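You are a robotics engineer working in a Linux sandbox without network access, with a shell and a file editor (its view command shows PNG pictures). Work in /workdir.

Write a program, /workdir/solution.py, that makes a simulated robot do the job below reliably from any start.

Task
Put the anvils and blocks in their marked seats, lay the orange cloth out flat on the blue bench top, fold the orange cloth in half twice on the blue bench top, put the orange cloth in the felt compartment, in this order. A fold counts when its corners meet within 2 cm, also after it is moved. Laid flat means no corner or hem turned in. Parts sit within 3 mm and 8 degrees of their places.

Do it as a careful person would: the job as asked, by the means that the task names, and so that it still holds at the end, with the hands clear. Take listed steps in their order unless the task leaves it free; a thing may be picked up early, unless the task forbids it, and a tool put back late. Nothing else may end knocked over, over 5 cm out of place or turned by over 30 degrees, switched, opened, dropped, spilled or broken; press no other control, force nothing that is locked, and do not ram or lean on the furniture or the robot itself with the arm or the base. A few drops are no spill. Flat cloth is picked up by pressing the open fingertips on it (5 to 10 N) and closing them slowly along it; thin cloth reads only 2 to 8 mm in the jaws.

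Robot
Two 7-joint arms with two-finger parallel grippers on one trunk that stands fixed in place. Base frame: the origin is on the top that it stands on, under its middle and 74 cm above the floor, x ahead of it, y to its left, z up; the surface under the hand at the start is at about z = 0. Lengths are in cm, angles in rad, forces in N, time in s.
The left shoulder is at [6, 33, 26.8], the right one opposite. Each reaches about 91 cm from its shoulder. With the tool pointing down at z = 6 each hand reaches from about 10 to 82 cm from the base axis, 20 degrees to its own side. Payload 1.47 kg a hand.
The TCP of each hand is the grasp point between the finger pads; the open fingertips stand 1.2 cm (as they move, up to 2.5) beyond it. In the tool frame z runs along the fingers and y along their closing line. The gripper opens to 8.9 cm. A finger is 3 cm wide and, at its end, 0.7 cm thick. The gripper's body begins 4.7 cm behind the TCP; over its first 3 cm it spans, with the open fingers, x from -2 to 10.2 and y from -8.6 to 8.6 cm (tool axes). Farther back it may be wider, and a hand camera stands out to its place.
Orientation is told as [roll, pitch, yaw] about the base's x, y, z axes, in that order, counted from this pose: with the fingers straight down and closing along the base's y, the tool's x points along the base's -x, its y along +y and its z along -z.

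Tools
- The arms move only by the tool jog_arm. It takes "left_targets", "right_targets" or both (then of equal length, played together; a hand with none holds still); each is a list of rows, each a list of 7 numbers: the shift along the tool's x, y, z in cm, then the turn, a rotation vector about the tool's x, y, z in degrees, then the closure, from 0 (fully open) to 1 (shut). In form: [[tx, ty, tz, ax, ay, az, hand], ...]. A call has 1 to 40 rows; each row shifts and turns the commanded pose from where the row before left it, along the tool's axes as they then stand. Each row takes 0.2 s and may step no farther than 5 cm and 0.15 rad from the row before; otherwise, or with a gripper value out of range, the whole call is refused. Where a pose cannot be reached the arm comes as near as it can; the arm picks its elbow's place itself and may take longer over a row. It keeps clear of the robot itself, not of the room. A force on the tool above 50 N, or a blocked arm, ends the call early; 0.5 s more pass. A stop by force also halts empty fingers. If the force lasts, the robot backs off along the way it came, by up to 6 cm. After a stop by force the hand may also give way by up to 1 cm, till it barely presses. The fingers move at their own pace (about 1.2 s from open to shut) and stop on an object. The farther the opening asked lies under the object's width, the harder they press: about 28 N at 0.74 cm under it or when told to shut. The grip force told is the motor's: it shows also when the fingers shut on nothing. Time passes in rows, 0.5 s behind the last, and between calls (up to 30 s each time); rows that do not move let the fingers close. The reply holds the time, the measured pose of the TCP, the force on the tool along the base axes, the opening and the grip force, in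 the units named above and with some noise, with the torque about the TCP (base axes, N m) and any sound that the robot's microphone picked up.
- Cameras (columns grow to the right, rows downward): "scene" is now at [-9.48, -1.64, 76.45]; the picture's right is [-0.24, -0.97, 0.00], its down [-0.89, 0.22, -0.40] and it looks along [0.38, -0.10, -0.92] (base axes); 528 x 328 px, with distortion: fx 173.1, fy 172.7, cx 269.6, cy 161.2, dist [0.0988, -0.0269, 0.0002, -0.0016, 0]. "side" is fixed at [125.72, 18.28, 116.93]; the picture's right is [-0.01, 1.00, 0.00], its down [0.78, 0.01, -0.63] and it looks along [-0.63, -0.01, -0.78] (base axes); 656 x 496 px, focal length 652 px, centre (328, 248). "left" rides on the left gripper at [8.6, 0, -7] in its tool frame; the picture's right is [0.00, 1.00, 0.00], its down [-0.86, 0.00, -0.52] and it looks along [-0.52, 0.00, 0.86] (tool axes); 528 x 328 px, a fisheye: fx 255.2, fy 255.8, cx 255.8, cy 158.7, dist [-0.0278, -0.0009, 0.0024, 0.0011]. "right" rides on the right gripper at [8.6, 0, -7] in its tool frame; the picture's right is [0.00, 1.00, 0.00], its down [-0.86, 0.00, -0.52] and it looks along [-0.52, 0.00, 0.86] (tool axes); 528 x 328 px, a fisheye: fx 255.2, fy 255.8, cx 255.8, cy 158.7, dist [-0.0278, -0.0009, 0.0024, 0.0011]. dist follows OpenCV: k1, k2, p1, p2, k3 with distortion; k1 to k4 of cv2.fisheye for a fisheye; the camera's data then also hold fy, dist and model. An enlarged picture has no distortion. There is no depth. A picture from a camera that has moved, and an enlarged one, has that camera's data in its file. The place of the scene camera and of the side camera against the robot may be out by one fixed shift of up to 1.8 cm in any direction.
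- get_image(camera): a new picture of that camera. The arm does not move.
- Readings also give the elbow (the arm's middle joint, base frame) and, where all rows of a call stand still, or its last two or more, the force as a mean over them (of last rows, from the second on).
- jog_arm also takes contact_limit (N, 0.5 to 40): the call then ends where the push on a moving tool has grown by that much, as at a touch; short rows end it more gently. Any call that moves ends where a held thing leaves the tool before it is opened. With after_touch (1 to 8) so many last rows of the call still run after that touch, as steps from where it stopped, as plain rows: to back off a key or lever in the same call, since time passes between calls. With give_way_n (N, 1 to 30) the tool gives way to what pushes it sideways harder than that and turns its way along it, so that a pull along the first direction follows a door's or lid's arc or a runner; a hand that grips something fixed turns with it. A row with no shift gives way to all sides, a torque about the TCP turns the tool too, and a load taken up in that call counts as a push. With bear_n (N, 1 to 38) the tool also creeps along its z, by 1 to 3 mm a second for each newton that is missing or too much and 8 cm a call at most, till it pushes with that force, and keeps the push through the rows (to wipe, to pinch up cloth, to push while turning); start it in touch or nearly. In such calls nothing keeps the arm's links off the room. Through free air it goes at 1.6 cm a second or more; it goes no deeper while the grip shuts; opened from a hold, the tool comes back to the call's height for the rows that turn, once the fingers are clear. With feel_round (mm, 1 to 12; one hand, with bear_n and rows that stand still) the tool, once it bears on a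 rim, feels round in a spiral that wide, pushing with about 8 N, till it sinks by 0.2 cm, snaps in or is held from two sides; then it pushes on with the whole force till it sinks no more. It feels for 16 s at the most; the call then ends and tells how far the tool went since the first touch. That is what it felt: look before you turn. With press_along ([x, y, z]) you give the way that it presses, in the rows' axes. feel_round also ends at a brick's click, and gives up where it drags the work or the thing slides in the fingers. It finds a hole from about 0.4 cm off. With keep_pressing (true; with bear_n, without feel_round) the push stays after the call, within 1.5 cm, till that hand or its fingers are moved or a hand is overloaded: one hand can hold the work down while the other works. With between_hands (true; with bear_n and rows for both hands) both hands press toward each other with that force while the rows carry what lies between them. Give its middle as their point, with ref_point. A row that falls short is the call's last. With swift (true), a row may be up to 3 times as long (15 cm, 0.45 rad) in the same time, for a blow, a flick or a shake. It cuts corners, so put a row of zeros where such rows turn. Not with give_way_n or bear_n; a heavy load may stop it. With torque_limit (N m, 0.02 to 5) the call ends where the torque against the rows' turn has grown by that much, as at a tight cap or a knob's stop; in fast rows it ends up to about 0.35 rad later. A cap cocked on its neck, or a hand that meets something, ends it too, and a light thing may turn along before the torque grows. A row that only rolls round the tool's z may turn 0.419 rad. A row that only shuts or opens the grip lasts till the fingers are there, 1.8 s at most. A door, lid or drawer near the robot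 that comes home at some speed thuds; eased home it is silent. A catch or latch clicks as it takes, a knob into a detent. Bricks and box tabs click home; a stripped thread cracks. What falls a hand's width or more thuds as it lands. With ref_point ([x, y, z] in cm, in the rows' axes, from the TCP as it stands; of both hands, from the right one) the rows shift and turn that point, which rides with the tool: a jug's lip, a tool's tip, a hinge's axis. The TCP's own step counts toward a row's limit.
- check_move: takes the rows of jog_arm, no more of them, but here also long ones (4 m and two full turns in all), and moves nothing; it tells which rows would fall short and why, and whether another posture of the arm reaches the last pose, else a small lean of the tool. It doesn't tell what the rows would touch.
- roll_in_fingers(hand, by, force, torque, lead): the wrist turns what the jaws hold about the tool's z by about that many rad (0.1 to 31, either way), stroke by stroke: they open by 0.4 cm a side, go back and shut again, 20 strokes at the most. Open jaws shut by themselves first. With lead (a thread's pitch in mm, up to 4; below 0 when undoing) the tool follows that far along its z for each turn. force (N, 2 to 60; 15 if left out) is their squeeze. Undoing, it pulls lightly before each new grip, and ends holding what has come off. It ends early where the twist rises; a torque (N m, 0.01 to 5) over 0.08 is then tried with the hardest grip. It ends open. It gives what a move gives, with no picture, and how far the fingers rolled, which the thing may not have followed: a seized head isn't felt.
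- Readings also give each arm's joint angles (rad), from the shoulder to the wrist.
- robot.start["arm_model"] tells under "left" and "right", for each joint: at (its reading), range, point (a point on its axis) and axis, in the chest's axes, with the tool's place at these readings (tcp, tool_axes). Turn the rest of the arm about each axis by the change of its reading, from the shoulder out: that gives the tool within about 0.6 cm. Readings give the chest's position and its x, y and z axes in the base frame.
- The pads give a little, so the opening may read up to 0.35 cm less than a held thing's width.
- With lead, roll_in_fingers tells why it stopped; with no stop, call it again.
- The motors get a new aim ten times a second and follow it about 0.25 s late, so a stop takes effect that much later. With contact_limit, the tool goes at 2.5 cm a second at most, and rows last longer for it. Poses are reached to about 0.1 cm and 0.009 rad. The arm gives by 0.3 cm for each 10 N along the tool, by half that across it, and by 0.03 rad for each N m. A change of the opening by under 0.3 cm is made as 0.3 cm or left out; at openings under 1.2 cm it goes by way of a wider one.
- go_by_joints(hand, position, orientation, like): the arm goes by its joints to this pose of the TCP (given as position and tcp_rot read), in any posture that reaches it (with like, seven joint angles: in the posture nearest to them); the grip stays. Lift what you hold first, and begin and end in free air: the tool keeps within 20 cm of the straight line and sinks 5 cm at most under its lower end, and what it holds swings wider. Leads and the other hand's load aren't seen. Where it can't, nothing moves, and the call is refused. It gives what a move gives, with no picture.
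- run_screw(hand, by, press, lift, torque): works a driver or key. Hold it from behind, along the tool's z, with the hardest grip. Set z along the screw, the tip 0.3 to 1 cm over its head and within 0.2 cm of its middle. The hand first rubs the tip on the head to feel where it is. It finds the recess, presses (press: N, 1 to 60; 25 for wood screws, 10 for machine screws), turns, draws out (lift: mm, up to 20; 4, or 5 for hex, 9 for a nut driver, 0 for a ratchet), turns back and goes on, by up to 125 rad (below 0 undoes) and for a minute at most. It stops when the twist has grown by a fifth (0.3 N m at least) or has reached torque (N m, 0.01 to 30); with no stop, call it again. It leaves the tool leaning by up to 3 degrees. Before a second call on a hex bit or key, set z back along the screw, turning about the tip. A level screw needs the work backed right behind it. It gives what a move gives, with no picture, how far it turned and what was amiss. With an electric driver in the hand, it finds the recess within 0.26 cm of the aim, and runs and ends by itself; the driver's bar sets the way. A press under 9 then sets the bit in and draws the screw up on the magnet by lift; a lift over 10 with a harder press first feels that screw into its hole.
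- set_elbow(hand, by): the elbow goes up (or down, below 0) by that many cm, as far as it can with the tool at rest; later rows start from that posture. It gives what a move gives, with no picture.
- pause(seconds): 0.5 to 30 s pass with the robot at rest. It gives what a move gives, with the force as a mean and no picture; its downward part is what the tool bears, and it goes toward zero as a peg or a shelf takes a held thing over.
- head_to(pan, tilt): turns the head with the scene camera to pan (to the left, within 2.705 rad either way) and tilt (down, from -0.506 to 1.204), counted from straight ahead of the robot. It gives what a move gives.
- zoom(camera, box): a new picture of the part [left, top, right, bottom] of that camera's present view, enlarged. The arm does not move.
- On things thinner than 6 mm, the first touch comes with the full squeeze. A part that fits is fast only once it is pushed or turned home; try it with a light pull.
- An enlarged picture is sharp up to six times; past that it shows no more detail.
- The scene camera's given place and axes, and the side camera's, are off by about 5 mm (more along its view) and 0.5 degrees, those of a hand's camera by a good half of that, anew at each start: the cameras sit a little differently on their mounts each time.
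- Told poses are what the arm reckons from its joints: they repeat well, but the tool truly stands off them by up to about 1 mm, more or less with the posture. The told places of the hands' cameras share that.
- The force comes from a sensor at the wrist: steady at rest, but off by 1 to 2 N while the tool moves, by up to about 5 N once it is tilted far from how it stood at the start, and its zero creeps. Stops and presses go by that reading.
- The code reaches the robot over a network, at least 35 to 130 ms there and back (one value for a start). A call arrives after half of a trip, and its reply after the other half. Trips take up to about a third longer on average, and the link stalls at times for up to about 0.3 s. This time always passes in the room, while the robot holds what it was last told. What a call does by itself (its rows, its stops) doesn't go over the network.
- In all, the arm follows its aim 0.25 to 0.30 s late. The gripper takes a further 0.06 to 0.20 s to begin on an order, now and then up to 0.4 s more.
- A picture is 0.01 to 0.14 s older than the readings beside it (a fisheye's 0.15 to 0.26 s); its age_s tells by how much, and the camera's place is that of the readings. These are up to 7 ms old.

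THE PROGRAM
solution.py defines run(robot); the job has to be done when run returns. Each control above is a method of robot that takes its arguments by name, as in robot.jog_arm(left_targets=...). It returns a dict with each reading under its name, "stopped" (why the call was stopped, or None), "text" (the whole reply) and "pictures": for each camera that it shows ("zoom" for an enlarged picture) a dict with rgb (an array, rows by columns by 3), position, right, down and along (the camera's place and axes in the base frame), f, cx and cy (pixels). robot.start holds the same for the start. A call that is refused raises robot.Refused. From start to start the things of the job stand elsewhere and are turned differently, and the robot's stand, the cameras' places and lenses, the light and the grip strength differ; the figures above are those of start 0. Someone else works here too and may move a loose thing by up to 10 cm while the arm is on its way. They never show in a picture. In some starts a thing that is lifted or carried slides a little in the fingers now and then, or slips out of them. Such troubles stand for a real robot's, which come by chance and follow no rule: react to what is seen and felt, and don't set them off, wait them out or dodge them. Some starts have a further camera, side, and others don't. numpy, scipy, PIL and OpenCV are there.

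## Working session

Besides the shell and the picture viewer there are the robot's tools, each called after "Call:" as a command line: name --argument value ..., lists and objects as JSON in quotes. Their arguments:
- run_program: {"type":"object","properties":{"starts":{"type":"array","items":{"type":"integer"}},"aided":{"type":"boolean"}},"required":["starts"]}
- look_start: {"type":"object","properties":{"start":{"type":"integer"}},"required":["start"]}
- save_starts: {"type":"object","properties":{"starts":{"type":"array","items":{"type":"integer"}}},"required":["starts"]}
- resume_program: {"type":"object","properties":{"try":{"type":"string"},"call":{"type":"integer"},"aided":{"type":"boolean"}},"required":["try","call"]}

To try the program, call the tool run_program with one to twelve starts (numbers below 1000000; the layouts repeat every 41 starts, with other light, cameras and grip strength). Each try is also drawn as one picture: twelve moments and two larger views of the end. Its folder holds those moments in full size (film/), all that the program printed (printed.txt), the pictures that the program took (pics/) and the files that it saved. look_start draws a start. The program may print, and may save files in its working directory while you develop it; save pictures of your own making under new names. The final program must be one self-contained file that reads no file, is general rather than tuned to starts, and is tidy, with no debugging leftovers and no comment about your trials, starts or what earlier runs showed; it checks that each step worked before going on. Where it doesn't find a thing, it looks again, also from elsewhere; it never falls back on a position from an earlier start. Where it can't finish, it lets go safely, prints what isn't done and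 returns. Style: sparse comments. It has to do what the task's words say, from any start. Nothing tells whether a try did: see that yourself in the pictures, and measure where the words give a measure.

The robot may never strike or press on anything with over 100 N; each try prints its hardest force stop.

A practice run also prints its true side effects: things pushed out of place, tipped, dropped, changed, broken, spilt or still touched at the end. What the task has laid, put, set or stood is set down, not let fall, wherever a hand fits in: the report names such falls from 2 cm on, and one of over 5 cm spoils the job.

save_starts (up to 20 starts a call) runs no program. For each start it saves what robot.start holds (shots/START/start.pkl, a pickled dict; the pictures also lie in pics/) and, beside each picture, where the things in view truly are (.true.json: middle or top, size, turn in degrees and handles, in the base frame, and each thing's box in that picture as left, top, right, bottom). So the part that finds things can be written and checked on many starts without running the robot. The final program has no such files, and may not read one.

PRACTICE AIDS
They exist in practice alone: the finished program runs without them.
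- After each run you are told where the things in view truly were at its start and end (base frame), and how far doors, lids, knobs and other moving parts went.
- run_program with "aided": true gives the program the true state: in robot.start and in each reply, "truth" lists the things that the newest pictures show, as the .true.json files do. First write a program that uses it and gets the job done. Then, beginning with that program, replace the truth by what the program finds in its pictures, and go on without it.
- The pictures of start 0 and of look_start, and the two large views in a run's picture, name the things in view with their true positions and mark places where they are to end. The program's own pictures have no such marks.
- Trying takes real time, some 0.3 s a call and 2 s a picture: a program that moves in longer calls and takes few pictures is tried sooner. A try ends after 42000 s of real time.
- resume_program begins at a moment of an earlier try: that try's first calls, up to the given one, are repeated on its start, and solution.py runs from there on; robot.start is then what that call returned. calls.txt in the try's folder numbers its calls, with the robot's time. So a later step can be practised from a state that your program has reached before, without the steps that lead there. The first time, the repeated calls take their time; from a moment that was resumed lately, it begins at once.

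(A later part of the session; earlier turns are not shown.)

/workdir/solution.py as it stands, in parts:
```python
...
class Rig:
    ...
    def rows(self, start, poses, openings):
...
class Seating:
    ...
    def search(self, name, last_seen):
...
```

```bash
cd /workdir; cat f1.py; python f1.py 036 85 86 89 91 93 94 129 136 143 186
```

```text
"""f1.py run starts: fold 1 trace"""
import sys,re,numpy as np,ast
def f(a): return ','.join('%.1f'%x for x in a)
for s in sys.argv[2:]:
    L=[l.split('] ',1)[-1] for l in open(f'runs/{int(sys.argv[1]):03d}_start{s}/log.txt').read().split('\n') if ' jog:' not in l]
    for i,t in enumerate(L):
        if t.startswith('ACT: f1'):
            j=next((k for k in range(i+1,len(L)) if L[k].startswith(('FOLDED','TROUBLE'))),len(L)); rows=L[i:j]
            cs=[k for k,r in enumerate(rows) if r.startswith('corner')]
            if len(cs)<2: continue
            T=lambda r:np.array(ast.literal_eval(re.search(r'\((\[\[.*?\]\]), ',r)[1]))
            C=T(rows[cs[-1]]); o=np.argsort(C[:,2]); ids=sorted(o[:2],key=lambda i:C[i,0])+sorted(o[2:],key=lambda i:C[i,0])
            print(s,[r[9:25] for r in rows if r.startswith(('pinched','tight'))],'seen',*[r.split()[1]+re.sub(r'\s+',' ',r[r.index('['):r.index('(')]).replace(' 0. ]',']') for r in (rows[cs[-1]],rows[cs[-2]])])
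            for r in rows[cs[-1]:]:
                if '([[' in r and not r.startswith('hand'):
                    C=T(r)[ids]; print('   ',r.split()[1],'bottom',f(C[0]),f(C[1]),'top',f(C[2]),f(C[3]))
85 ['[0.2, 0.2] [0.01'] seen #21[17.41 -5.68 -0. ] 0.72 -0.39 0.45 0.19  #20[48.56 -6.04 -0. ] 1.09 0.53 0.34 0.23 
    #21 bottom 17.6,-5.7,0.1 48.6,-5.8,0.3 top 17.2,13.2,10.4 48.6,13.2,10.5
    #22 bottom 17.7,-5.3,0.1 48.8,-6.3,0.2 top 18.3,-2.6,0.4 49.5,-1.8,0.5
    #23 bottom 17.6,-6.0,0.1 48.8,-7.0,0.1 top 18.4,-6.5,0.1 49.7,-5.6,0.1
    #24 bottom 17.6,-6.0,0.1 48.8,-7.0,0.1 top 18.4,-6.5,0.1 49.7,-5.6,0.1
    #25 bottom 17.6,-6.0,0.1 48.8,-7.0,0.1 top 18.4,-6.5,0.1 49.7,-5.6,0.1
86 ['[0.2, 0.2] [0.0,'] seen #20[17.7 -6.01] 0.98 -0.71 0.47 0.21  #19[48.59 -5.8] 0.77 0.71 0.38 0.16 
    #20 bottom 17.6,-5.9,0.1 48.4,-5.9,0.1 top 17.6,12.7,10.6 47.9,12.7,10.8
    #21 bottom 17.7,-5.5,0.1 48.5,-6.5,0.1 top 18.8,-3.5,0.7 49.2,-2.2,0.9
    #22 bottom 17.4,-5.2,0.1 48.6,-7.3,0.1 top 19.1,-6.6,0.3 49.5,-5.6,0.7
    #23 bottom 17.4,-5.2,0.1 48.6,-7.3,0.1 top 19.1,-6.6,0.3 49.5,-5.6,0.7
    #24 bottom 17.3,-5.2,0.1 48.6,-7.3,0.1 top 19.1,-6.6,0.3 49.5,-5.6,0.7
    #25 bottom 17.3,-5.2,0.1 48.6,-7.3,0.1 top 19.1,-6.6,0.3 49.5,-5.6,0.7
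89 ['[0.2, 0.2] [0.0,'] seen #18[17.68 -6.32] 1.39 -0.59 -0.02 0.00  #17[48.39 -5.62] 0.68 0.47 0.15 0.24 
    #18 bottom 17.6,-6.3,0.4 48.6,-5.8,0.1 top 17.0,13.3,10.4 47.7,13.0,10.7
    #19 bottom 17.6,-6.0,0.4 48.7,-6.2,0.1 top 18.6,-3.4,0.5 49.3,-1.8,0.6
    #20 bottom 17.6,-6.3,0.4 48.8,-7.0,0.1 top 18.9,-7.0,0.2 49.4,-5.4,0.4
    #21 bottom 17.6,-6.3,0.4 48.8,-7.0,0.1 top 18.9,-7.0,0.2 49.4,-5.4,0.4
    #22 bottom 17.6,-6.3,0.4 48.8,-7.0,0.1 top 18.9,-7.0,0.2 49.4,-5.4,0.4
91 ['[0.19, 0.19] [0.', ": False 27.65 {'"] seen #23[17.15 -5.74] 0.80 -0.12 0.93 0.80  #22[48.22 -5.84] 0.91 0.15 0.45 0.26 
    #23 bottom 17.5,-5.4,0.1 48.2,-5.6,0.1 top 16.8,13.2,10.5 48.4,12.4,11.3
    #24 bottom 17.5,-5.2,0.1 48.3,-5.9,0.1 top 17.7,-2.9,0.6 49.3,-2.8,1.5
    #25 bottom 16.8,-4.6,0.1 48.2,-7.0,0.1 top 17.7,-6.2,0.1 49.3,-5.5,1.2
    #26 bottom 16.8,-4.6,0.1 48.2,-7.0,0.1 top 17.7,-6.2,0.1 49.3,-5.5,1.2
93 ['[0.21, 0.21] [0.'] seen #17[16.32 -5.39] 0.30 0.56 0.07 0.10  #16[47.31 -5.96] 0.87 -0.75 0.23 0.34 
    #17 bottom 16.2,-5.5,0.1 47.3,-5.6,0.4 top 16.6,12.8,10.7 48.2,12.8,10.6
    #18 bottom 16.2,-5.5,0.1 47.3,-5.8,0.3 top 17.3,-2.8,0.6 48.4,-2.3,0.6
    #19 bottom 16.2,-5.8,0.1 47.3,-6.7,0.2 top 17.3,-6.2,0.1 48.6,-5.6,0.1
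    #20 bottom 16.2,-5.8,0.1 47.3,-6.7,0.2 top 17.3,-6.2,0.1 48.6,-5.6,0.1
    #21 bottom 16.2,-5.8,0.1 47.3,-6.7,0.2 top 17.3,-6.2,0.1 48.6,-5.6,0.1
94 ['[0.19, 0.19] [0.'] seen #27[23.99 -5.96] 0.99 -1.94 0.30 0.20  #26[54.75 -4.64] -0.32 1.74 0.45 0.18 
    #27 bottom 24.3,-5.9,0.4 55.0,-4.2,0.2 top 22.3,13.2,10.6 53.2,13.1,8.9
    #28 bottom 24.3,-5.1,0.4 55.2,-5.0,0.3 top 24.5,-3.0,0.6 55.0,1.2,0.2
129 ['[0.2, 0.25] [0.0'] seen #20[17.45 -6.23] 1.21 -0.60 0.14 0.12  #19[48.73 -6.03] 1.00 0.68 0.52 0.32 
    #20 bottom 17.5,-6.5,0.1 48.8,-5.9,0.1 top 17.3,12.3,10.6 48.5,12.6,10.8
    #21 bottom 17.6,-6.2,0.1 48.9,-6.4,0.1 top 18.7,-3.9,0.7 49.7,-2.4,0.9
    #22 bottom 18.1,-10.8,0.1 49.1,-6.4,0.1 top 19.1,-8.1,0.6 49.9,-5.6,0.1
    #23 bottom 18.1,-10.8,0.1 49.1,-6.4,0.1 top 19.1,-8.1,0.6 49.9,-5.6,0.1
    #24 bottom 16.9,-11.8,0.1 47.2,-6.9,0.1 top 18.2,-9.8,0.5 46.8,-6.6,0.2
    #25 bottom 16.9,-11.8,0.1 47.2,-6.9,0.1 top 18.2,-9.8,0.5 46.8,-6.6,0.2
136 ['[0.2, 0.2] [0.0,'] seen #17[16.15 -5.99] 0.98 0.85 0.61 0.22  #16[47.56 -6.42] 1.41 -0.30 0.26 0.39 
    #17 bottom 16.1,-5.8,0.1 47.3,-6.6,0.1 top 17.1,13.2,10.4 48.0,12.8,10.3
    #18 bottom 16.1,-5.5,0.1 47.3,-6.8,0.1 top 17.5,-3.2,0.4 48.7,-2.8,0.5
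    #19 bottom 16.0,-5.8,0.1 47.3,-7.7,0.1 top 17.6,-6.9,0.2 48.6,-6.3,0.1
    #20 bottom 16.0,-5.8,0.1 47.3,-7.7,0.1 top 17.6,-6.9,0.2 48.6,-6.3,0.1
    #21 bottom 16.0,-5.8,0.1 47.3,-7.7,0.1 top 17.6,-6.9,0.2 48.6,-6.3,0.1
136 ['[0.2, 0.2] [0.0,'] seen #29[16.37 -4.97] -0.05 0.76 0.04 0.11  #28[47.51 -4.29] -0.73 -0.22 0.23 0.25 
    #29 bottom 16.2,-5.2,0.1 47.4,-4.4,0.1 top 18.3,12.2,9.6 47.0,12.8,9.1
    #30 bottom 16.2,-5.2,0.1 47.4,-4.4,0.1 top 18.8,-3.0,0.2 48.0,0.8,0.1
    #31 bottom 15.6,-5.4,0.1 46.7,-7.5,0.1 top 18.7,-7.1,0.3 47.7,-2.6,0.2
    #32 bottom 15.6,-5.4,0.1 46.7,-7.5,0.1 top 18.7,-7.1,0.3 47.7,-2.6,0.2
143 ['[0.21, 0.21] [0.'] seen #17[16.85 -6.44] 1.53 0.13 0.46 0.15  #16[48.25 -6.07] 1.16 0.06 0.41 0.24 
    #17 bottom 16.9,-6.4,0.1 48.3,-6.0,0.1 top 17.1,13.3,10.5 48.4,12.6,10.9
    #18 bottom 16.9,-6.3,0.1 48.3,-6.3,0.1 top 18.1,-3.3,0.5 49.4,-2.8,1.1
    #19 bottom 16.7,-6.1,0.1 48.4,-6.6,0.1 top 18.5,-7.0,0.1 49.5,-5.6,0.1
    #20 bottom 16.7,-6.1,0.1 48.4,-6.6,0.1 top 18.5,-7.0,0.1 49.5,-5.6,0.1
    #21 bottom 16.7,-6.1,0.1 48.4,-6.6,0.1 top 18.5,-7.0,0.1 49.5,-5.6,0.1
143 ['[0.21, 0.21] [0.'] seen #32[17.09 -5.07] 0.17 -0.10 0.21 0.08  #31[48.55 -5.26] 0.36 0.37 0.22 0.31 
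    #32 bottom 17.0,-5.1,0.1 48.5,-5.5,0.1 top 16.7,13.2,10.3 48.6,13.1,10.6
    #33 bottom 17.0,-4.8,0.1 48.7,-5.8,0.1 top 18.1,-2.4,0.6 49.5,-1.6,0.6
```

```bash
cd /workdir; cat f3.py; python f3.py 036 85 89 93; grep -h "GATE\|front" runs/036_start*/log.txt | cut -c1-260
```

```text
"""f3.py run starts: the four corners (d bottom, c, a, b top?) relative to the bottom one, through fold 2 and the stow"""
import sys,re,numpy as np,ast
def f(a): return ','.join('%4.1f'%x for x in a)
for s in sys.argv[2:]:
    L=[l.split('] ',1)[-1] for l in open(f'runs/{int(sys.argv[1]):03d}_start{s}/log.txt').read().split('\n')]; stage=None; print('==',s); last=None; go=False
    for t in L:
        m=re.search(r'\((\[\[.*?\]\]), ([\d.]+), ([\d.]+)\)',t)
        if t.startswith('ACT') and t.split()[1]!='re':
            stage=t.split()[1]
            if stage=='f1': ids=None; go=False
            if stage=='st': print(' st')
        if stage not in('f1','f2','st'): continue
        if m:
            C=np.array(ast.literal_eval(m[1]))
            if ids is None:
                o=np.argsort(C[:,2]); bot=sorted(o[:2],key=lambda i:C[i,0]); top=sorted(o[2:],key=lambda i:C[i,0]); ids=[bot[0],top[0],bot[1],top[1]]
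            b,a,d,c=C[ids]; tag=t.split()[0][:4]+t.split()[1]
            go=go or stage=='f2' and t.startswith('corner')
            if go and (last is None or abs(last-C).max()>.15): print('  ',tag,'c',f(c),'| d',f(d-c),'| b',f(b-c),'| a',f(a-c),'E %.2f'%np.linalg.norm(C[:,None]-C,axis=-1).max())
            last=C
        elif stage!='f1' and t.startswith(('clasped','pinched','TROU')): print('  ',t[:16])
== 85
   clasped: 0.20 [ 
   pinched: [0.28] 
== 89
   clasped: 0.20 [0
   pinched: [0.2] [
== 93
   clasped: 0.21 [-
   pinched: [0.21] 
   peek#29 c 27.9,-8.2, 0.1 | d -0.8, 1.1, 0.1 | b  0.5, 0.1, 5.3 | a  1.5,-0.4, 4.4 E 5.45
   peek#30 c 27.0,-8.4, 0.1 | d -0.6, 1.0, 0.1 | b  1.3, 0.3, 2.9 | a  2.3,-0.5, 2.1 E 3.83
[243 4506] front: #22 left 2 SPREAD 1.08 ('ERR', 2.91) ([[18.1, -10.8, 0.1], [49.1, -6.4, 0.1], [49.9, -5.6, 0.1], [19.1, -8.1, 0.6]], 2.8, 0.5)
[243 4510] front: #23 right 2 SPREAD 0.94 ('ERR', 2.91) ([[18.1, -10.8, 0.1], [49.1, -6.4, 0.1], [49.9, -5.6, 0.1], [19.1, -8.1, 0.6]], 2.8, 0.5)
[243 4510] GATE: [] ['right']
[267 4710] front: #24 left 2 SPREAD 0.65 ('ERR', 2.48) ([[16.9, -11.8, 0.1], [47.2, -6.9, 0.1], [46.8, -6.6, 0.2], [18.2, -9.8, 0.5]], 2.5, 0.48)
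[267 4714] front: #25 right 1 SPREAD 0.00 ('ERR', 2.48) ([[16.9, -11.8, 0.1], [47.2, -6.9, 0.1], [46.8, -6.6, 0.2], [18.2, -9.8, 0.5]], 2.5, 0.48)
[267 4714] GATE: [] ['right']
[204 3578] front: #19 left 2 SPREAD 1.88 ('ERR', 1.94) ([[48.6, -6.3, 0.1], [17.6, -6.9, 0.2], [16.0, -5.8, 0.1], [47.3, -7.7, 0.1]], 2.0, 0.51)
[204 3582] front: #20 right 2 SPREAD 2.00 ('ERR', 1.94) ([[48.6, -6.3, 0.1], [17.6, -6.9, 0.2], [16.0, -5.8, 0.1], [47.3, -7.7, 0.1]], 2.0, 0.51)
[204 3582] GATE: ['right'] []
[275 4827] front: #31 left 2 SPREAD 3.54 ('ERR', 5.05) ([[47.7, -2.6, 0.2], [18.7, -7.1, 0.3], [15.6, -5.4, 0.1], [46.7, -7.5, 0.1]], 3.2, 0.47)
[275 4831] front: #32 right 2 SPREAD 3.60 ('ERR', 5.05) ([[47.7, -2.6, 0.2], [18.7, -7.1, 0.3], [15.6, -5.4, 0.1], [46.7, -7.5, 0.1]], 3.2, 0.47)
[275 4831] GATE: ['left', 'right'] ['left', 'right']
[202 3362] front: #19 left 2 SPREAD 1.50 ('ERR', 1.99) ([[16.7, -6.1, 0.1], [48.4, -6.6, 0.1], [49.5, -5.6, 0.1], [18.5, -7.0, 0.1]], 1.7, 0.51)
[202 3366] front: #20 right 2 SPREAD 1.92 ('ERR', 1.99) ([[16.7, -6.1, 0.1], [48.4, -6.6, 0.1], [49.5, -5.6, 0.1], [18.5, -7.0, 0.1]], 1.7, 0.51)
[202 3366] GATE: [] []
[255 4145] front: #23 left 2 SPREAD 1.69 ('ERR', 1.75) ([[48.8, -7.0, 0.1], [49.7, -5.6, 0.1], [18.4, -6.5, 0.1], [17.6, -6.0, 0.1]], 1.7, 0.51)
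[255 4149] front: #24 right 2 SPREAD 1.04 ('ERR', 1.75) ([[48.8, -7.0, 0.1], [49.7, -5.6, 0.1], [18.4, -6.5, 0.1], [17.6, -6.0, 0.1]], 1.7, 0.51)
[255 4149] GATE: [] []
[262 4290] front: #22 left 2 SPREAD 2.13 ('ERR', 2.22) ([[19.1, -6.6, 0.3], [17.4, -5.2, 0.1], [48.6, -7.3, 0.1], [49.5, -5.6, 0.7]], 1.9, 0.51)
[262 4294] front: #23 right 2 SPREAD 2.22 ('ERR', 2.22) ([[19.1, -6.6, 0.3], [17.4, -5.2, 0.1], [48.6, -7.3, 0.1], [49.5, -5.6, 0.7]], 1.9, 0.51)
[262 4294] GATE: ['left', 'right'] ['right']
[288 4491] front: #24 left 2 SPREAD 2.14 ('ERR', 2.32) ([[19.1, -6.6, 0.3], [17.3, -5.2, 0.1], [48.6, -7.3, 0.1], [49.5, -5.6, 0.7]], 1.9, 0.5)
[288 4495] front: #25 right 2 SPREAD 2.24 ('ERR', 2.32) ([[19.1, -6.6, 0.3], [17.3, -5.2, 0.1], [48.6, -7.3, 0.1], [49.5, -5.6, 0.7]], 1.9, 0.5)
[288 4495] GATE: ['left', 'right'] ['right']
[222 4113] front: #20 left 2 SPREAD 1.69 ('ERR', 1.68) ([[48.8, -7.0, 0.1], [49.4, -5.4, 0.4], [18.9, -7.0, 0.2], [17.6, -6.3, 0.4]], 1.7, 0.51)
[222 4116] front: #21 right 2 SPREAD 1.49 ('ERR', 1.68) ([[48.8, -7.0, 0.1], [49.4, -5.4, 0.4], [18.9, -7.0, 0.2], [17.6, -6.3, 0.4]], 1.7, 0.51)
[222 4116] GATE: [] []
[271 4831] front: #25 left 2 SPREAD 2.59 ('ERR', 2.13) ([[48.2, -7.0, 0.1], [49.3, -5.5, 1.2], [17.7, -6.2, 0.1], [16.8, -4.6, 0.1]], 1.6, 0.51)
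[271 4835] front: #26 right 2 SPREAD 1.87 ('ERR', 2.13) ([[48.2, -7.0, 0.1], [49.3, -5.5, 1.2], [17.7, -6.2, 0.1], [16.8, -4.6, 0.1]], 1.6, 0.51)
[271 4835] GATE: ['left'] ['left']
[211 3703] front: #19 left 2 SPREAD 1.72 ('ERR', 1.71) ([[16.2, -5.8, 0.1], [47.3, -6.7, 0.2], [48.6, -5.6, 0.1], [17.3, -6.2, 0.1]], 1.5, 0.5)
[211 3706] front: #20 right 2 SPREAD 1.19 ('ERR', 1.71) ([[16.2, -5.8, 0.1], [47.3, -6.7, 0.2], [48.6, -5.6, 0.1], [17.3, -6.2, 0.1]], 1.5, 0.5)
[211 3706] GATE: [] []
```

```bash
cd /workdir; ls runs/*.py runs/*/solution.py 2>/dev/null | tail -5; cat > t23.py <<'E'
import sys,re,numpy as np,ast,glob
np.set_printoptions(precision=1,suppress=True)
for run in sys.argv[1:]:
  for fn in sorted(glob.glob(f'runs/{run}_start*/log.txt')):
    L=[l.split('] ',1)[-1] for l in open(fn).read().split('\n') if ' jog:' not in l]
    for i,t in enumerate(L):
        if t.startswith('ACT: f1'):
            j=next((k for k in range(i+1,len(L)) if L[k].startswith(('FOLDED','TROUBLE'))),len(L)); rows=L[i:j]
            cs=[k for k,r in enumerate(rows) if r.startswith('corner')]
            if len(cs)<2: continue
            T=lambda r:np.array(ast.literal_eval(re.search(r'\((\[\[.*?\]\]), ',r)[1]))
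            C=T(rows[cs[-1]]); o=np.argsort(C[:,2]); ids=sorted(o[:2],key=lambda i:C[i,0])+sorted(o[2:],key=lambda i:C[i,0])
            S=[T(r)[ids] for r in rows[cs[-1]:] if '([[' in r and not r.startswith('hand')]
            if len(S)<3: continue
            A,B,E=S[0],S[1],S[2]
            print(run,re.search(r'start(\d+)',fn)[1].rjust(3),'apex du %.1f'%((A[2,0]+A[3,0]-A[0,0]-A[1,0])/2),'bottom dv',(E-A)[:2,1],'top-bottom0',(E[2:]-A[:2])[:,:2].ravel(),'near',(E[2]-E[0]),'far',(E[3]-E[1]))
E
python t23.py 031 033 035 036
```

```text
runs/036_start90/solution.py
runs/036_start91/solution.py
runs/036_start93/solution.py
runs/036_start94/solution.py
runs/solution_036.py
031  14 apex du 0.9 bottom dv [-0.5 -0.8] top-bottom0 [ 1.   0.4  0.5 -0.2] near [1.2 0.9 0.2] far [0.4 0.6 0.1]
031  16 apex du -0.6 bottom dv [ 1.1 -1.2] top-bottom0 [ 0.8 -0.3  0.5 -0.3] near [ 1.6 -1.4  0.3] far [0.7 0.9 0. ]
031  20 apex du -0.9 bottom dv [-0.1 -2. ] top-bottom0 [ 0.4  0.  -1.9  1.8] near [0.5 0.1 0.1] far [-1.9  3.8  1.9]
031  21 apex du -0.2 bottom dv [-0.7 -1. ] top-bottom0 [ 0.5 -0.7  0.5 -0.2] near [0.5 0.  0.1] far [0.4 0.8 0.1]
031  22 apex du -1.0 bottom dv [-0.2 -2. ] top-bottom0 [-0.1 -0.5  0.1 -0.5] near [ 0.  -0.3  0.1] far [0.1 1.5 0.1]
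031  23 apex du 0.3 bottom dv [-0.9 -0.6] top-bottom0 [ 0.5 -1.3  1.   0.3] near [ 0.5 -0.4  0. ] far [1.  0.9 0. ]
031  24 apex du -0.8 bottom dv [ 0.1 -0.9] top-bottom0 [ 0.4 -0.5  0.2 -0.2] near [ 0.5 -0.6  0.1] far [0.1 0.7 0.5]
031  26 apex du 0.7 bottom dv [-0.5 -1. ] top-bottom0 [ 0.8  0.1  0.4 -0.3] near [0.8 0.6 0.9] far [0.2 0.7 0. ]
031  27 apex du -0.5 bottom dv [-0.6 -0.4] top-bottom0 [ 0.2 -1.   0.   0.2] near [ 0.2 -0.4  0.4] far [-0.1  0.6  0.1]
033 102 apex du 1.1 bottom dv [-1.6 -0.2] top-bottom0 [ 0.5 -1.   0.2  0.3] near [0.8 0.6 0.1] far [0.4 0.5 0.1]
033 104 apex du -0.9 bottom dv [-0.6 -1.3] top-bottom0 [-0.6 -0.3  0.1 -1. ] near [-0.5  0.3  0.4] far [-0.2  0.3  0.1]
033  13 apex du 0.7 bottom dv [-1.1 -0.2] top-bottom0 [ 0.2 -0.5  0.1  0.2] near [0.4 0.6 0.1] far [0.2 0.4 0.5]
033  20 apex du 0.2 bottom dv [-0.5 -0.4] top-bottom0 [-0.2  0.1 -0.2  0.3] near [-0.2  0.6  0. ] far [-0.7  0.7  0.9]
033  22 apex du 0.0 bottom dv [-1.6 -0.4] top-bottom0 [-0.1 -0.5  0.4  0.4] near [0.1 1.1 0.1] far [0.2 0.8 0.1]
033  47 apex du -0.6 bottom dv [-0.8 -0.9] top-bottom0 [ 0.  -0.3 -0.4  0. ] near [-0.2  0.5  0.2] far [-0.3  0.9  1. ]
033  54 apex du 0.4 bottom dv [-1.2 -1.1] top-bottom0 [ 0.3 -0.4 -0.1 -0.3] near [0.4 0.8 0.1] far [0.  0.8 0.1]
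033   6 apex du -0.6 bottom dv [-2.  -0.1] top-bottom0 [-0.1 -0.8 -0.4  0. ] near [-0.3  1.2  0.1] far [-0.5  0.1  0.4]
033  61 apex du 0.4 bottom dv [-1.6 -0.6] top-bottom0 [ 0.2 -0.6  0.3  0.3] near [0.6 1.  0.1] far [0.3 0.9 0. ]
033  63 apex du -0.1 bottom dv [-0.8 -0.9] top-bottom0 [-0.4 -0.3  0.   0. ] near [-0.3  0.5  0.2] far [-0.1  0.9  0.1]
033  88 apex du -1.0 bottom dv [-0.9 -0.5] top-bottom0 [-0.1 -0.3 -0.7  0.2] near [-0.3  0.6  0.1] far [-1.1  0.7  0.9]
033  95 apex du 0.2 bottom dv [-1.4 -1.2] top-bottom0 [-1.5  1.2  0.4 -0.9] near [-1.2  2.6  0. ] far [-0.3  0.3 -0.2]
035 145 apex du 0.6 bottom dv [-1.4 -0.7] top-bottom0 [ 0.5 -0.6  0.6  0.2] near [0.5 0.8 0.1] far [0.3 0.9 0.1]
035   4 apex du 0.2 bottom dv [-1.  -0.9] top-bottom0 [ 0.6 -0.2  0.4  0. ] near [0.4 0.8 0.7] far [0.1 0.9 0.3]
035  41 apex du 0.9 bottom dv [-4.1 -0.4] top-bottom0 [1.6 0.3 0.8 0.4] near [1.1 4.4 0.8] far [0.5 0.8 0.1]
035  41 apex du -0.3 bottom dv [-1.8 -0.7] top-bottom0 [ 0.4 -1.3  0.8  0.1] near [0.4 0.5 0.3] far [0.5 0.8 0.4]
035  42 apex du 1.1 bottom dv [-1.5 -1.2] top-bottom0 [ 0.3 -0.8  1.2 -0.5] near [0.2 0.7 0.1] far [0.5 0.7 0.3]
035  43 apex du -0.6 bottom dv [-0.4 -1. ] top-bottom0 [ 0.6 -0.1  0.2  0. ] near [0.4 0.3 0.2] far [0.  1.  0.4]
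035  46 apex du -2.0 bottom dv [-0.3 -1. ] top-bottom0 [ 0.1 -0.4 -0.6 -0.3] near [ 0.3 -0.1  0.5] far [-0.8  0.7  0.5]
035  48 apex du -0.5 bottom dv [-0.2 -0.6] top-bottom0 [-0.2 -0.1  0.  -0.1] near [-0.2  0.1  0. ] far [-0.1  0.5  0.5]
035  50 apex du 1.1 bottom dv [-0.1 -0.1] top-bottom0 [ 1.1 -0.7 -1.1  2.6] near [ 0.9 -0.6  0.2] far [-1.7  2.7  0.7]
035  52 apex du -0.5 bottom dv [ 0.6 -1. ] top-bottom0 [0.3 3.2 1.  0.2] near [0.5 2.6 0.1] far [1.1 1.2 0.1]
035  52 apex du 0.8 bottom dv [-0.5 -0.8] top-bottom0 [1.2 0.2 0.6 0. ] near [1.2 0.7 0.2] far [0.4 0.8 0.2]
035  53 apex du -0.1 bottom dv [-1.  -1.4] top-bottom0 [ 0.3 -0.5  0.1 -0.4] near [0.3 0.5 0.1] far [-0.3  1.   1. ]
035  56 apex du -1.2 bottom dv [-0.5 -0.4] top-bottom0 [ 0.3 -0.3 -0.3  0. ] near [0.4 0.2 0.8] far [-0.5  0.4  0.2]
036 129 apex du -0.2 bottom dv [-4.3 -0.5] top-bottom0 [ 1.6 -1.6  1.1  0.3] near [1.  2.7 0.5] far [0.8 0.8 0. ]
036 136 apex du 0.8 bottom dv [ 0.  -1.1] top-bottom0 [ 1.5 -1.1  1.3  0.3] near [ 1.6 -1.1  0.1] far [1.3 1.4 0. ]
036 136 apex du 0.8 bottom dv [-0.2 -3.1] top-bottom0 [ 2.5 -1.9  0.3  1.8] near [ 3.1 -1.7  0.2] far [1.  4.9 0.1]
036 143 apex du 0.2 bottom dv [ 0.3 -0.6] top-bottom0 [ 1.6 -0.6  1.2  0.4] near [ 1.8 -0.9  0. ] far [1.1 1.  0. ]
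036  85 apex du -0.2 bottom dv [-0.3 -1.2] top-bottom0 [ 0.8 -0.8  1.1  0.2] near [ 0.8 -0.5  0. ] far [0.9 1.4 0. ]
036  86 apex du -0.2 bottom dv [ 0.7 -1.4] top-bottom0 [ 1.5 -0.7  1.1  0.3] near [ 1.7 -1.4  0.2] far [0.9 1.7 0.6]
036  89 apex du -0.8 bottom dv [ 0.  -1.2] top-bottom0 [ 1.3 -0.7  0.8  0.4] near [ 1.3 -0.7 -0.2] far [0.6 1.6 0.3]
036  91 apex du -0.2 bottom dv [ 0.8 -1.4] top-bottom0 [ 0.2 -0.8  1.1  0.1] near [ 0.9 -1.6  0. ] far [1.1 1.5 1.1]
036  93 apex du 0.7 bottom dv [-0.3 -1.1] top-bottom0 [ 1.1 -0.7  1.3  0. ] near [ 1.1 -0.4  0. ] far [ 1.3  1.1 -0.1]
```

```bash
cd /workdir; cat t22.py; python t22.py '03[1356]'; for s in 85 89 93; do grep -v "jog:" runs/036_start$s/log.txt | tail -9 | cut -c1-250; done
```

```text
"""free end of fold 2: layer offset, true and from the silhouette"""
from dev import *
import re,ast,cv2
load_src(globals(),"base","shapes","vision","survey","cloth"); exec(DEVSRC)
np.set_printoptions(precision=1,sign=' ',floatmode='fixed'); ims=[]
for f in sorted(glob.glob('runs/%s_start*/log.txt'%sys.argv[1])):
    run,s=map(int,re.search(r'(\d+)_start(\d+)',f).groups())
    L=[l.split('] ',1)[-1] for l in open(f).read().split('\n')]
    T=lambda r:np.array(ast.literal_eval(re.search(r'\((\[\[.*?\]\]), ',r)[1]))
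    for i,t in enumerate(L):
        if not t.startswith('ACT: f2'): continue
        C0=T(L[max(k for k in range(i) if L[k].startswith('look'))]); far=np.argsort(C0[:,0])[2:]
        C1=T(L[max(k for k in range(i) if L[k].startswith('corner'))]); d_,c_=far[np.argsort(C1[far,2])]
        e=next((k for k in range(i+1,len(L)) if L[k].startswith(('front','TROUBLE'))),len(L))
        for k in range(i,e):
            if L[k].startswith('corner') and L[k-1].startswith('corner'):
                d=kept(run,s,int(re.search(r'#(\d+)',L[k])[1])); C=T(L[k]); v=d['view']; case=d['case']
                P=case.inv()(v.on_level(np.argwhere(ndimage.binary_opening(is_orange(v.rgb),iterations=2))[::3,::-1],.2))-C[d_]
                P=P[(abs(P)<5).all(1)]; A,B=(P[(P@w).argmax()] for w in ([-1,-.4,0],[-.4,-1,0]))
                print(run,s,L[0][-5:] if run==33 else '','f1 c-d',(C0[c_]-C0[d_])[:2],'f2 c-d',(C[c_]-C[d_]),'shift',((C[c_]-C[d_])*[-1,1,1]-(C0[c_]-C0[d_]))[:2],'seen',(B-A)[:2],'%.1f %.1f'%(norm(B-A),norm(C[c_]-C[d_])),[l[9:15] for l in L[i:k] if l.startswith(('pinched','clasped'))][-2:])
                im=cv2.resize(draw(v,[(case(C[[c_,d_]]),Pose())],2,(case(C[d_]),4)),(190,190)); cv2.putText(im,f'{s}',(2,12),0,.45,(0,255,255),1); ims.append(im)
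ims+=[np.zeros_like(ims[0])]*(-len(ims)%8)
cv2.imwrite('pics/m.png',np.vstack([np.hstack(ims[i:i+8]) for i in range(0,len(ims),8)]))
31 14  f1 c-d [ 0.4  0.6] f2 c-d [ 0.9 -0.4  0.0] shift [-1.3 -1.0] seen [ 1.7 -0.9] 2.0 1.0 ['0.20 [', '[0.16]']
31 16  f1 c-d [ 0.7  0.9] f2 c-d [ 6.0 -0.2  0.0] shift [-6.7 -1.1] seen [ 0.0  0.0] 0.0 6.0 ['0.21 [', '[0.29]']
31 20  f1 c-d [-1.9  3.8] f2 c-d [ 6.3  2.6  0.0] shift [-4.4 -1.2] seen [ 0.1 -0.1] 0.1 6.8 ['0.22 [', '[0.25]']
31 23  f1 c-d [ 1.0  0.9] f2 c-d [ 0.2 -0.2 -0.2] shift [-1.2 -1.1] seen [ 0.1 -0.1] 0.1 0.3 ['1.01 [', '[0.21]']
31 24  f1 c-d [ 0.1  0.7] f2 c-d [ 0.9  4.1  0.0] shift [-1.0  3.4] seen [ 0.1 -0.1] 0.2 4.2 ['0.20 [', '[0.15]']
31 26  f1 c-d [ 0.2  0.7] f2 c-d [-0.6  0.7 -1.3] shift [ 0.4  0.0] seen [ 0.0  0.0] 0.0 1.6 ['0.20 [', '[0.4] ']
31 27  f1 c-d [-0.1  0.6] f2 c-d [ 1.3 -0.8  0.0] shift [-1.2 -1.4] seen [ 1.3 -0.7] 1.4 1.5 ['0.26 [', '[0.61]']
33 13  2.5} f1 c-d [ 0.2  0.4] f2 c-d [ 0.6 -0.8 -0.2] shift [-0.8 -1.2] seen [ 1.3 -0.9] 1.6 1.0 ['0.23 [', '[0.23]']
33 20  2.5} f1 c-d [-0.7  0.7] f2 c-d [ 1.9 -1.1 -1.0] shift [-1.2 -1.8] seen [ 0.0  0.0] 0.0 2.4 ['0.25 [', '[0.61]']
33 22 ': 0} f1 c-d [ 0.2  0.8] f2 c-d [ 0.2 -0.2 -0.1] shift [-0.4 -1.0] seen [ 0.0  0.0] 0.0 0.3 ['0.24 [', '[0.2] ']
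33 47  2.5} f1 c-d [-0.3  0.9] f2 c-d [ 0.8  0.0 -0.5] shift [-0.5 -0.9] seen [ 0.1 -0.1] 0.1 0.9 ['0.25 [', '[0.25]']
33 54  2.5} f1 c-d [ 0.0  0.8] f2 c-d [ 0.9 -0.6 -0.1] shift [-0.9 -1.4] seen [ 0.0  0.0] 0.0 1.1 ['0.25 [', '[0.2] ']
33 6  2.5} f1 c-d [-0.5  0.1] f2 c-d [ 1.9 -0.8  0.0] shift [-1.4 -0.9] seen [ 0.0  0.0] 0.0 2.1 ['0.23 [', '[0.29]']
33 61  2.5} f1 c-d [ 0.3  0.9] f2 c-d [ 0.9 -1.0  0.0] shift [-1.2 -1.9] seen [ 1.1 -0.9] 1.4 1.3 ['0.20 [', '[0.48]']
33 63  2.5} f1 c-d [-0.1  0.9] f2 c-d [ 1.4 -0.5  0.0] shift [-1.3 -1.4] seen [ 0.0  0.0] 0.0 1.5 ['0.24 [', '[0.28]']
33 88  2.5} f1 c-d [-1.1  0.7] f2 c-d [ 1.8 -0.7 -0.1] shift [-0.7 -1.4] seen [ 2.5 -1.0] 2.7 1.9 ['0.19 [', '[0.31]']
33 95  2.5} f1 c-d [-0.3  0.3] f2 c-d [ 2.2 -0.6  0.0] shift [-1.9 -0.9] seen [ 0.2 -0.3] 0.4 2.3 ['0.20 [', '[0.17]']
35 145  f1 c-d [ 0.3  0.9] f2 c-d [ 0.6 -0.5 -0.5] shift [-0.9 -1.4] seen [ 0.1 -0.1] 0.1 0.9 ['0.23 [', '[0.19]']
35 4  f1 c-d [ 0.1  0.9] f2 c-d [ 2.0 -1.3  0.0] shift [-2.1 -2.2] seen [ 2.0 -1.3] 2.4 2.4 ['0.23 [', '[0.19]']
35 41  f1 c-d [ 0.5  0.8] f2 c-d [ 0.2  0.1 -0.1] shift [-0.7 -0.7] seen [ 0.0  0.0] 0.0 0.2 ['0.25 [', '[0.2] ']
35 42  f1 c-d [ 0.5  0.7] f2 c-d [ 1.9 -1.1  0.0] shift [-2.4 -1.8] seen [ 2.0 -1.1] 2.3 2.2 ['0.27 [', '[0.2] ']
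35 46  f1 c-d [-0.8  0.7] f2 c-d [ 1.4 -0.8  0.0] shift [-0.6 -1.5] seen [ 1.5 -0.9] 1.8 1.6 ['0.20 [', '[0.29]']
35 48  f1 c-d [-0.1  0.5] f2 c-d [ 1.2 -0.6 -0.2] shift [-1.1 -1.1] seen [ 0.0  0.0] 0.0 1.4 ['[0.17]', '[0.23]']
35 53  f1 c-d [-0.3  1.0] f2 c-d [ 1.6 -0.6 -0.3] shift [-1.3 -1.6] seen [ 0.1 -0.1] 0.2 1.7 ['0.19 [', '[0.51]']
35 56  f1 c-d [-0.5  0.4] f2 c-d [ 2.1 -2.4  0.4] shift [-1.6 -2.8] seen [ 1.8 -2.8] 3.4 3.2 ['0.24 [', '[0.2] ']
36 93  f1 c-d [ 1.3  1.1] f2 c-d [ 0.7 -1.2 -0.1] shift [-2.0 -2.3] seen [ 0.8 -1.2] 1.5 1.4 ['0.21 [', '[0.21]']
[294 4497] down: {'left': (([-0.6,  0.3,  2.2]), ([0.02, 0.  , 0.01]))} [np.float64(-0.9)]
[296 4548] slid: [-0.5  0.5  2.7]
[297 4578] hand: #27 ([[64.5, -21.7, 0.1], [64.9, -20.1, 0.1], [35.4, -30.6, -1.6], [34.1, -29.7, -1.4]], 1.7, 0.52)
[301 4647] clasped: 0.20 [ 0.8 -0.4  2.3]
[301 4652] hand: #28 ([[64.5, -21.7, 0.1], [64.9, -20.1, 0.1], [35.8, -31.2, 0.6], [34.5, -30.4, 0.8]], 1.7, 0.52)
[307 4798] down: {'left': (([-0.2,  0.4,  2.8]), ([ 0.1 , -0.03,  0.02]))} [np.float64(-0.4)]
[309 4875] closed: 3.80 [(0.48, 7.7)]
[311 4924] pinched: [0.28] [0.0]
[316 5050] CRASH: OutOfTime
[264 4527] slid: [-0.3  0.   2.8]
[265 4559] hand: #24 ([[64.5, -21.7, 0.1], [64.5, -20.1, 0.4], [35.6, -30.0, -1.9], [34.3, -30.1, -1.6]], 1.7, 0.51)
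[268 4628] clasped: 0.20 [0.4 0.5 1.4]
[268 4633] hand: #25 ([[64.5, -21.7, 0.1], [64.4, -20.2, 0.4], [35.8, -31.2, 0.5], [34.3, -30.5, 0.8]], 1.7, 0.51)
[274 4776] down: {'left': (([0.6, 0. , 2.5]), ([ 0.07, -0.02, -0.02]))} [np.float64(-0.1)]
[277 4850] closed: 3.80 [(0.36, 7.0)]
[279 4897] pinched: [0.2] [0.0]
[283 4990] peek: #26 [0.2, 0.2] ([[16.6, -9.5, 1.7], [17.5, -7.8, 1.2], [16.3, -10.7, 31.6], [15.2, -9.5, 32.6]], 32.6, 0.08)
[288 5095] CRASH: OutOfTime
[268 4591] peek: #25 [0.21, 0.21] ([[14.8, -9.9, 32.8], [17.5, -9.5, 2.0], [18.0, -9.4, 1.5], [15.8, -10.6, 32.0]], 32.8, 0.07)
[272 4714] peek: #26 [0.21, 0.21] ([[44.2, -7.4, 15.7], [26.9, -6.9, 0.2], [27.6, -8.1, 0.1], [45.1, -8.2, 14.9]], 15.7, 0.34)
[272 4718] corner: #27 left [26.09  7.55  0.  ] 1.38 -0.18 1.13 1.23 ([[44.2, -7.4, 15.7], [26.9, -6.9, 0.2], [27.6, -8.1, 0.1], [45.1, -8.2, 14.9]], 15.7, 0.34)
[272 4730] corner: #28 left [26.81 -7.77  0.  ] 0.66 -0.13 0.98 1.46 ([[44.2, -7.4, 15.7], [26.9, -6.9, 0.2], [27.6, -8.1, 0.1], [45.1, -8.2, 14.9]], 15.7, 0.34)
[272 4730] square: -0.30 0.69
[277 4851] peek: #29 [0.21, 0.21] ([[28.4, -8.1, 5.4], [27.1, -7.1, 0.2], [27.9, -8.2, 0.1], [29.4, -8.6, 4.5]], 5.4, 0.24)
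[278 4910] down: {'left': (([ 1.4, -3.1,  5.6]), ([-0.  , -0.06,  0.02]))} [np.float64(0.3)]
[280 4966] peek: #30 [-2.6  1.9 -0.7] [-13.44 -11.71  43.48] ([[28.3, -8.1, 3.0], [26.4, -7.4, 0.2], [27.0, -8.4, 0.1], [29.3, -8.9, 2.2]], 3.0, 0.24)
[282 5044] CRASH: OutOfTime
```

```bash
cd /workdir; cat looks.py | head -40; for s in 90 87; do grep "ACT\|pinched\|tightened\|TROUBLE" runs/036_start$s/log.txt | sed 's/np.float64//g' | cut -c1-190; echo; done
```

```text
"""looks.py run size start... : rectified look pictures per start with true corners"""
from dev import *
load_src(globals(),'base','shapes','vision','survey'); exec(DEVSRC)
run,size=int(sys.argv[1]),int(sys.argv[2]); rows=[]
N=1600//size
for a in sys.argv[3:]:
    s,lo=map(int,(a+":0").split(":")[:2])
    row=[]
    for f in sorted(glob.glob(f"runs/{run:03d}_start{s}/d*_look.pkl"))[lo:lo+N]:
        d=unplain(pickle.load(open(f,'rb'))); v=d['view']; case=d['case']
        T=[t for t in d['truth'] or [] if t['name']=='orange cloth']
        o=d['outline']; c=case.inv()((o.max(0)+o.min(0))/2) if o is not None else FELT
        half=21 if o is not None and norm(o.max(0)-o.min(0))>33 else 14
        g=(pixel_grid([size,size])/size*2-1)*half
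        P=case(np.dstack([c[0]+g[...,0],c[1]-g[...,1],0*g[...,0]+c[2]]))
        im=np.ascontiguousarray(sample(v.rgb,v.project(P))[...,::-1])
        for t in T:
            for i,q in enumerate(case.inv()(t['own_corners'])):
                x,y=int(((q[0]-c[0])/half+1)*size/2),int(((c[1]-q[1])/half+1)*size/2)
                cv2.circle(im,(x,y),2,(255,255,255),-1); cv2.putText(im,str(i),(x+3,y-3),0,.35,(255,255,255),1)
        cv2.putText(im,f'{s}#{int(f.split("/")[-1][1:4])} {c[0]:.0f},{c[1]:.0f} h{half}',(2,12),0,.4,(0,255,255),1)
        row.append(im)
    rows.append(row)
n=max(map(len,rows))
cv2.imwrite('pics/m.png',np.vstack([np.hstack(r+[np.zeros((size,size,3),np.uint8)]*(n-len(r))) for r in rows]))
[50 372] ACT: D 0.45 [39.08 -4.09  0.  ]
[59 583] pinched: [0.19] [0.01]
[80 1024] ACT: R+e 2.69 {'left': (0.45403801276561495), 'right': (0.9702540588775863)} [46.62 19.4  24.03 -1.57] 24.98 2.69
[90 1233] pinched: [0.24, 0.19] [0.0, 0.0]
[96 1412] tightened: False 27.88 {'left': (([-0.4,  0.1,  0.3]), 0.19), 'right': (([ 0.6,  0. , -0.2]), 0.19)}
[110 1775] ACT: R+ 3.08 {'left': (0.7276905441581898), 'right': (0.9749760455819885)} [18.44 15.3  35.83 -7.51] 21.38 3.08
[120 1969] pinched: [0.29, 0.29] [0.0, 0.34]
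[128 2225] tightened: True 23.78 {'left': (([-1.2, -0.8,  0.1]), 0.31), 'right': (([ 1. ,  0.7, -0.3]), 0.24)}
[141 2484] ACT: R+ 2.78 {'left': (0.7312320341864913), 'right': (0.8596644563293467)} [20.29 17.76 21.18 -7.27] 21.66 2.78
[151 2713] pinched: [0.29, 0.24] [0.01, 0.01]
[157 2928] tightened: True 22.49 {'left': (([-2. , -1.6, -0.2]), 0.29), 'right': (([ 1.4,  1.4, -0.2]), 0.24)}
[170 3245] ACT: D 0.95 [42.16 -3.21  0.  ]
[184 3455] pinched: [0.29] [0.0]
[205 3872] ACT: R+e 2.82 {'left': (0.7166226451586901), 'right': (0.8797272466725202)} [ 24.85  11.7   38.94 -14.06] 21.63 2.86
[215 4078] pinched: [0.24, 1.08] [0.01, 0.26]
[222 4307] tightened: True 22.92 {'left': (([-1.2, -0.8,  0.1]), 0.24), 'right': (([ 0.8,  0.4, -0.1]), 0.24)}
[237 4646] ACT: D 0.94 [40.69 -5.73  0.  ]
[252 4840] pinched: [1.08] [0.0]

[51 357] ACT: D 0.54 [ 33.05 -13.07   0.  ]
[61 572] pinched: [0.21] [0.01]
[82 1007] ACT: R- 1.41 {'left': (0.40643604558010676), 'right': (0.32569052084237937)} [39.03 -9.76 50.25 17.09] 20.69 1.79
[92 1222] pinched: [0.21, 0.17] [0.01, 0.26]
[98 1409] tightened: False 27.84 {'left': (([-0.5, -1. ,  0. ]), 0.21), 'right': (([ 0.6,  1. , -0.4]), 0.17)}
[113 1705] ACT: R+ 3.13 {'left': (0.9735925238040504), 'right': (0.7210824755697701)} [ 33.9    6.32  15.11 -13.52] 21.77 3.13
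[123 1921] pinched: [0.21, 0.28] [0.01, 0.0]
[128 2073] tightened: True 22.01 {'left': (([-0.7, -1. ,  0.4]), 0.21), 'right': (([1.2, 1.5, 0.1]), 0.28)}
[143 2344] ACT: D 0.73 [40.18 14.04  0.  ]
[154 2518] pinched: [0.17] [0.0]
[174 2863] ACT: R+ 2.57 {'left': (0.5476457946397784), 'right': (0.7501414924604046)} [51.79 18.95 26.8   5.95] 19.07 2.57
[184 3081] pinched: [0.63, 0.0] [0.01, 0.01]
[189 3233] TROUBLE: the fingers did not catch the cloth
[192 3256] ACT: R+ 2.39 {'left': (0.5860916425050009), 'right': (0.777811482902096)} [52.79 16.45 26.41  5.84] 19.75 2.39
[203 3442] pinched: [0.24, 0.0] [0.0, 0.0]
[208 3549] TROUBLE: the fingers did not catch the cloth
[212 3568] ACT: R- 2.01 {'left': (0.005129987643156569), 'right': (0.9696333936904745)} [21.05 -6.31 46.15  6.95] 18.98 2.43
[223 3774] pinched: [0.21, 0.21] [0.0, 0.01]
[229 3953] tightened: True 25.80 {'left': (([-1.4, -2.1,  0. ]), 0.21), 'right': (([ 1.6,  2.5, -0.4]), 0.21)}
[243 4211] ACT: R+ 2.76 {'left': (0.9731091509922266), 'right': (0.7272250452678559)} [ 35.24   5.32  22.84 -16.32] 19.28 3.34
[253 4409] pinched: [0.21, 0.17] [0.0, 0.0]
[259 4543] tightened: True 23.81 {'left': (([-1.9, -2.3,  0. ]), 0.21), 'right': (([ 1.9,  2.3, -0.2]), 0.17)}
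[272 4755] ACT: H- -1.35 -95.07 19.96
[283 4924] pinched: [0.21, 0.24] [0.01, 0.01]
```

```bash
cd /workdir; python looks.py 36 200 90:1 87:1 91:1 186:1 94:1
```

```text
(no output)
```

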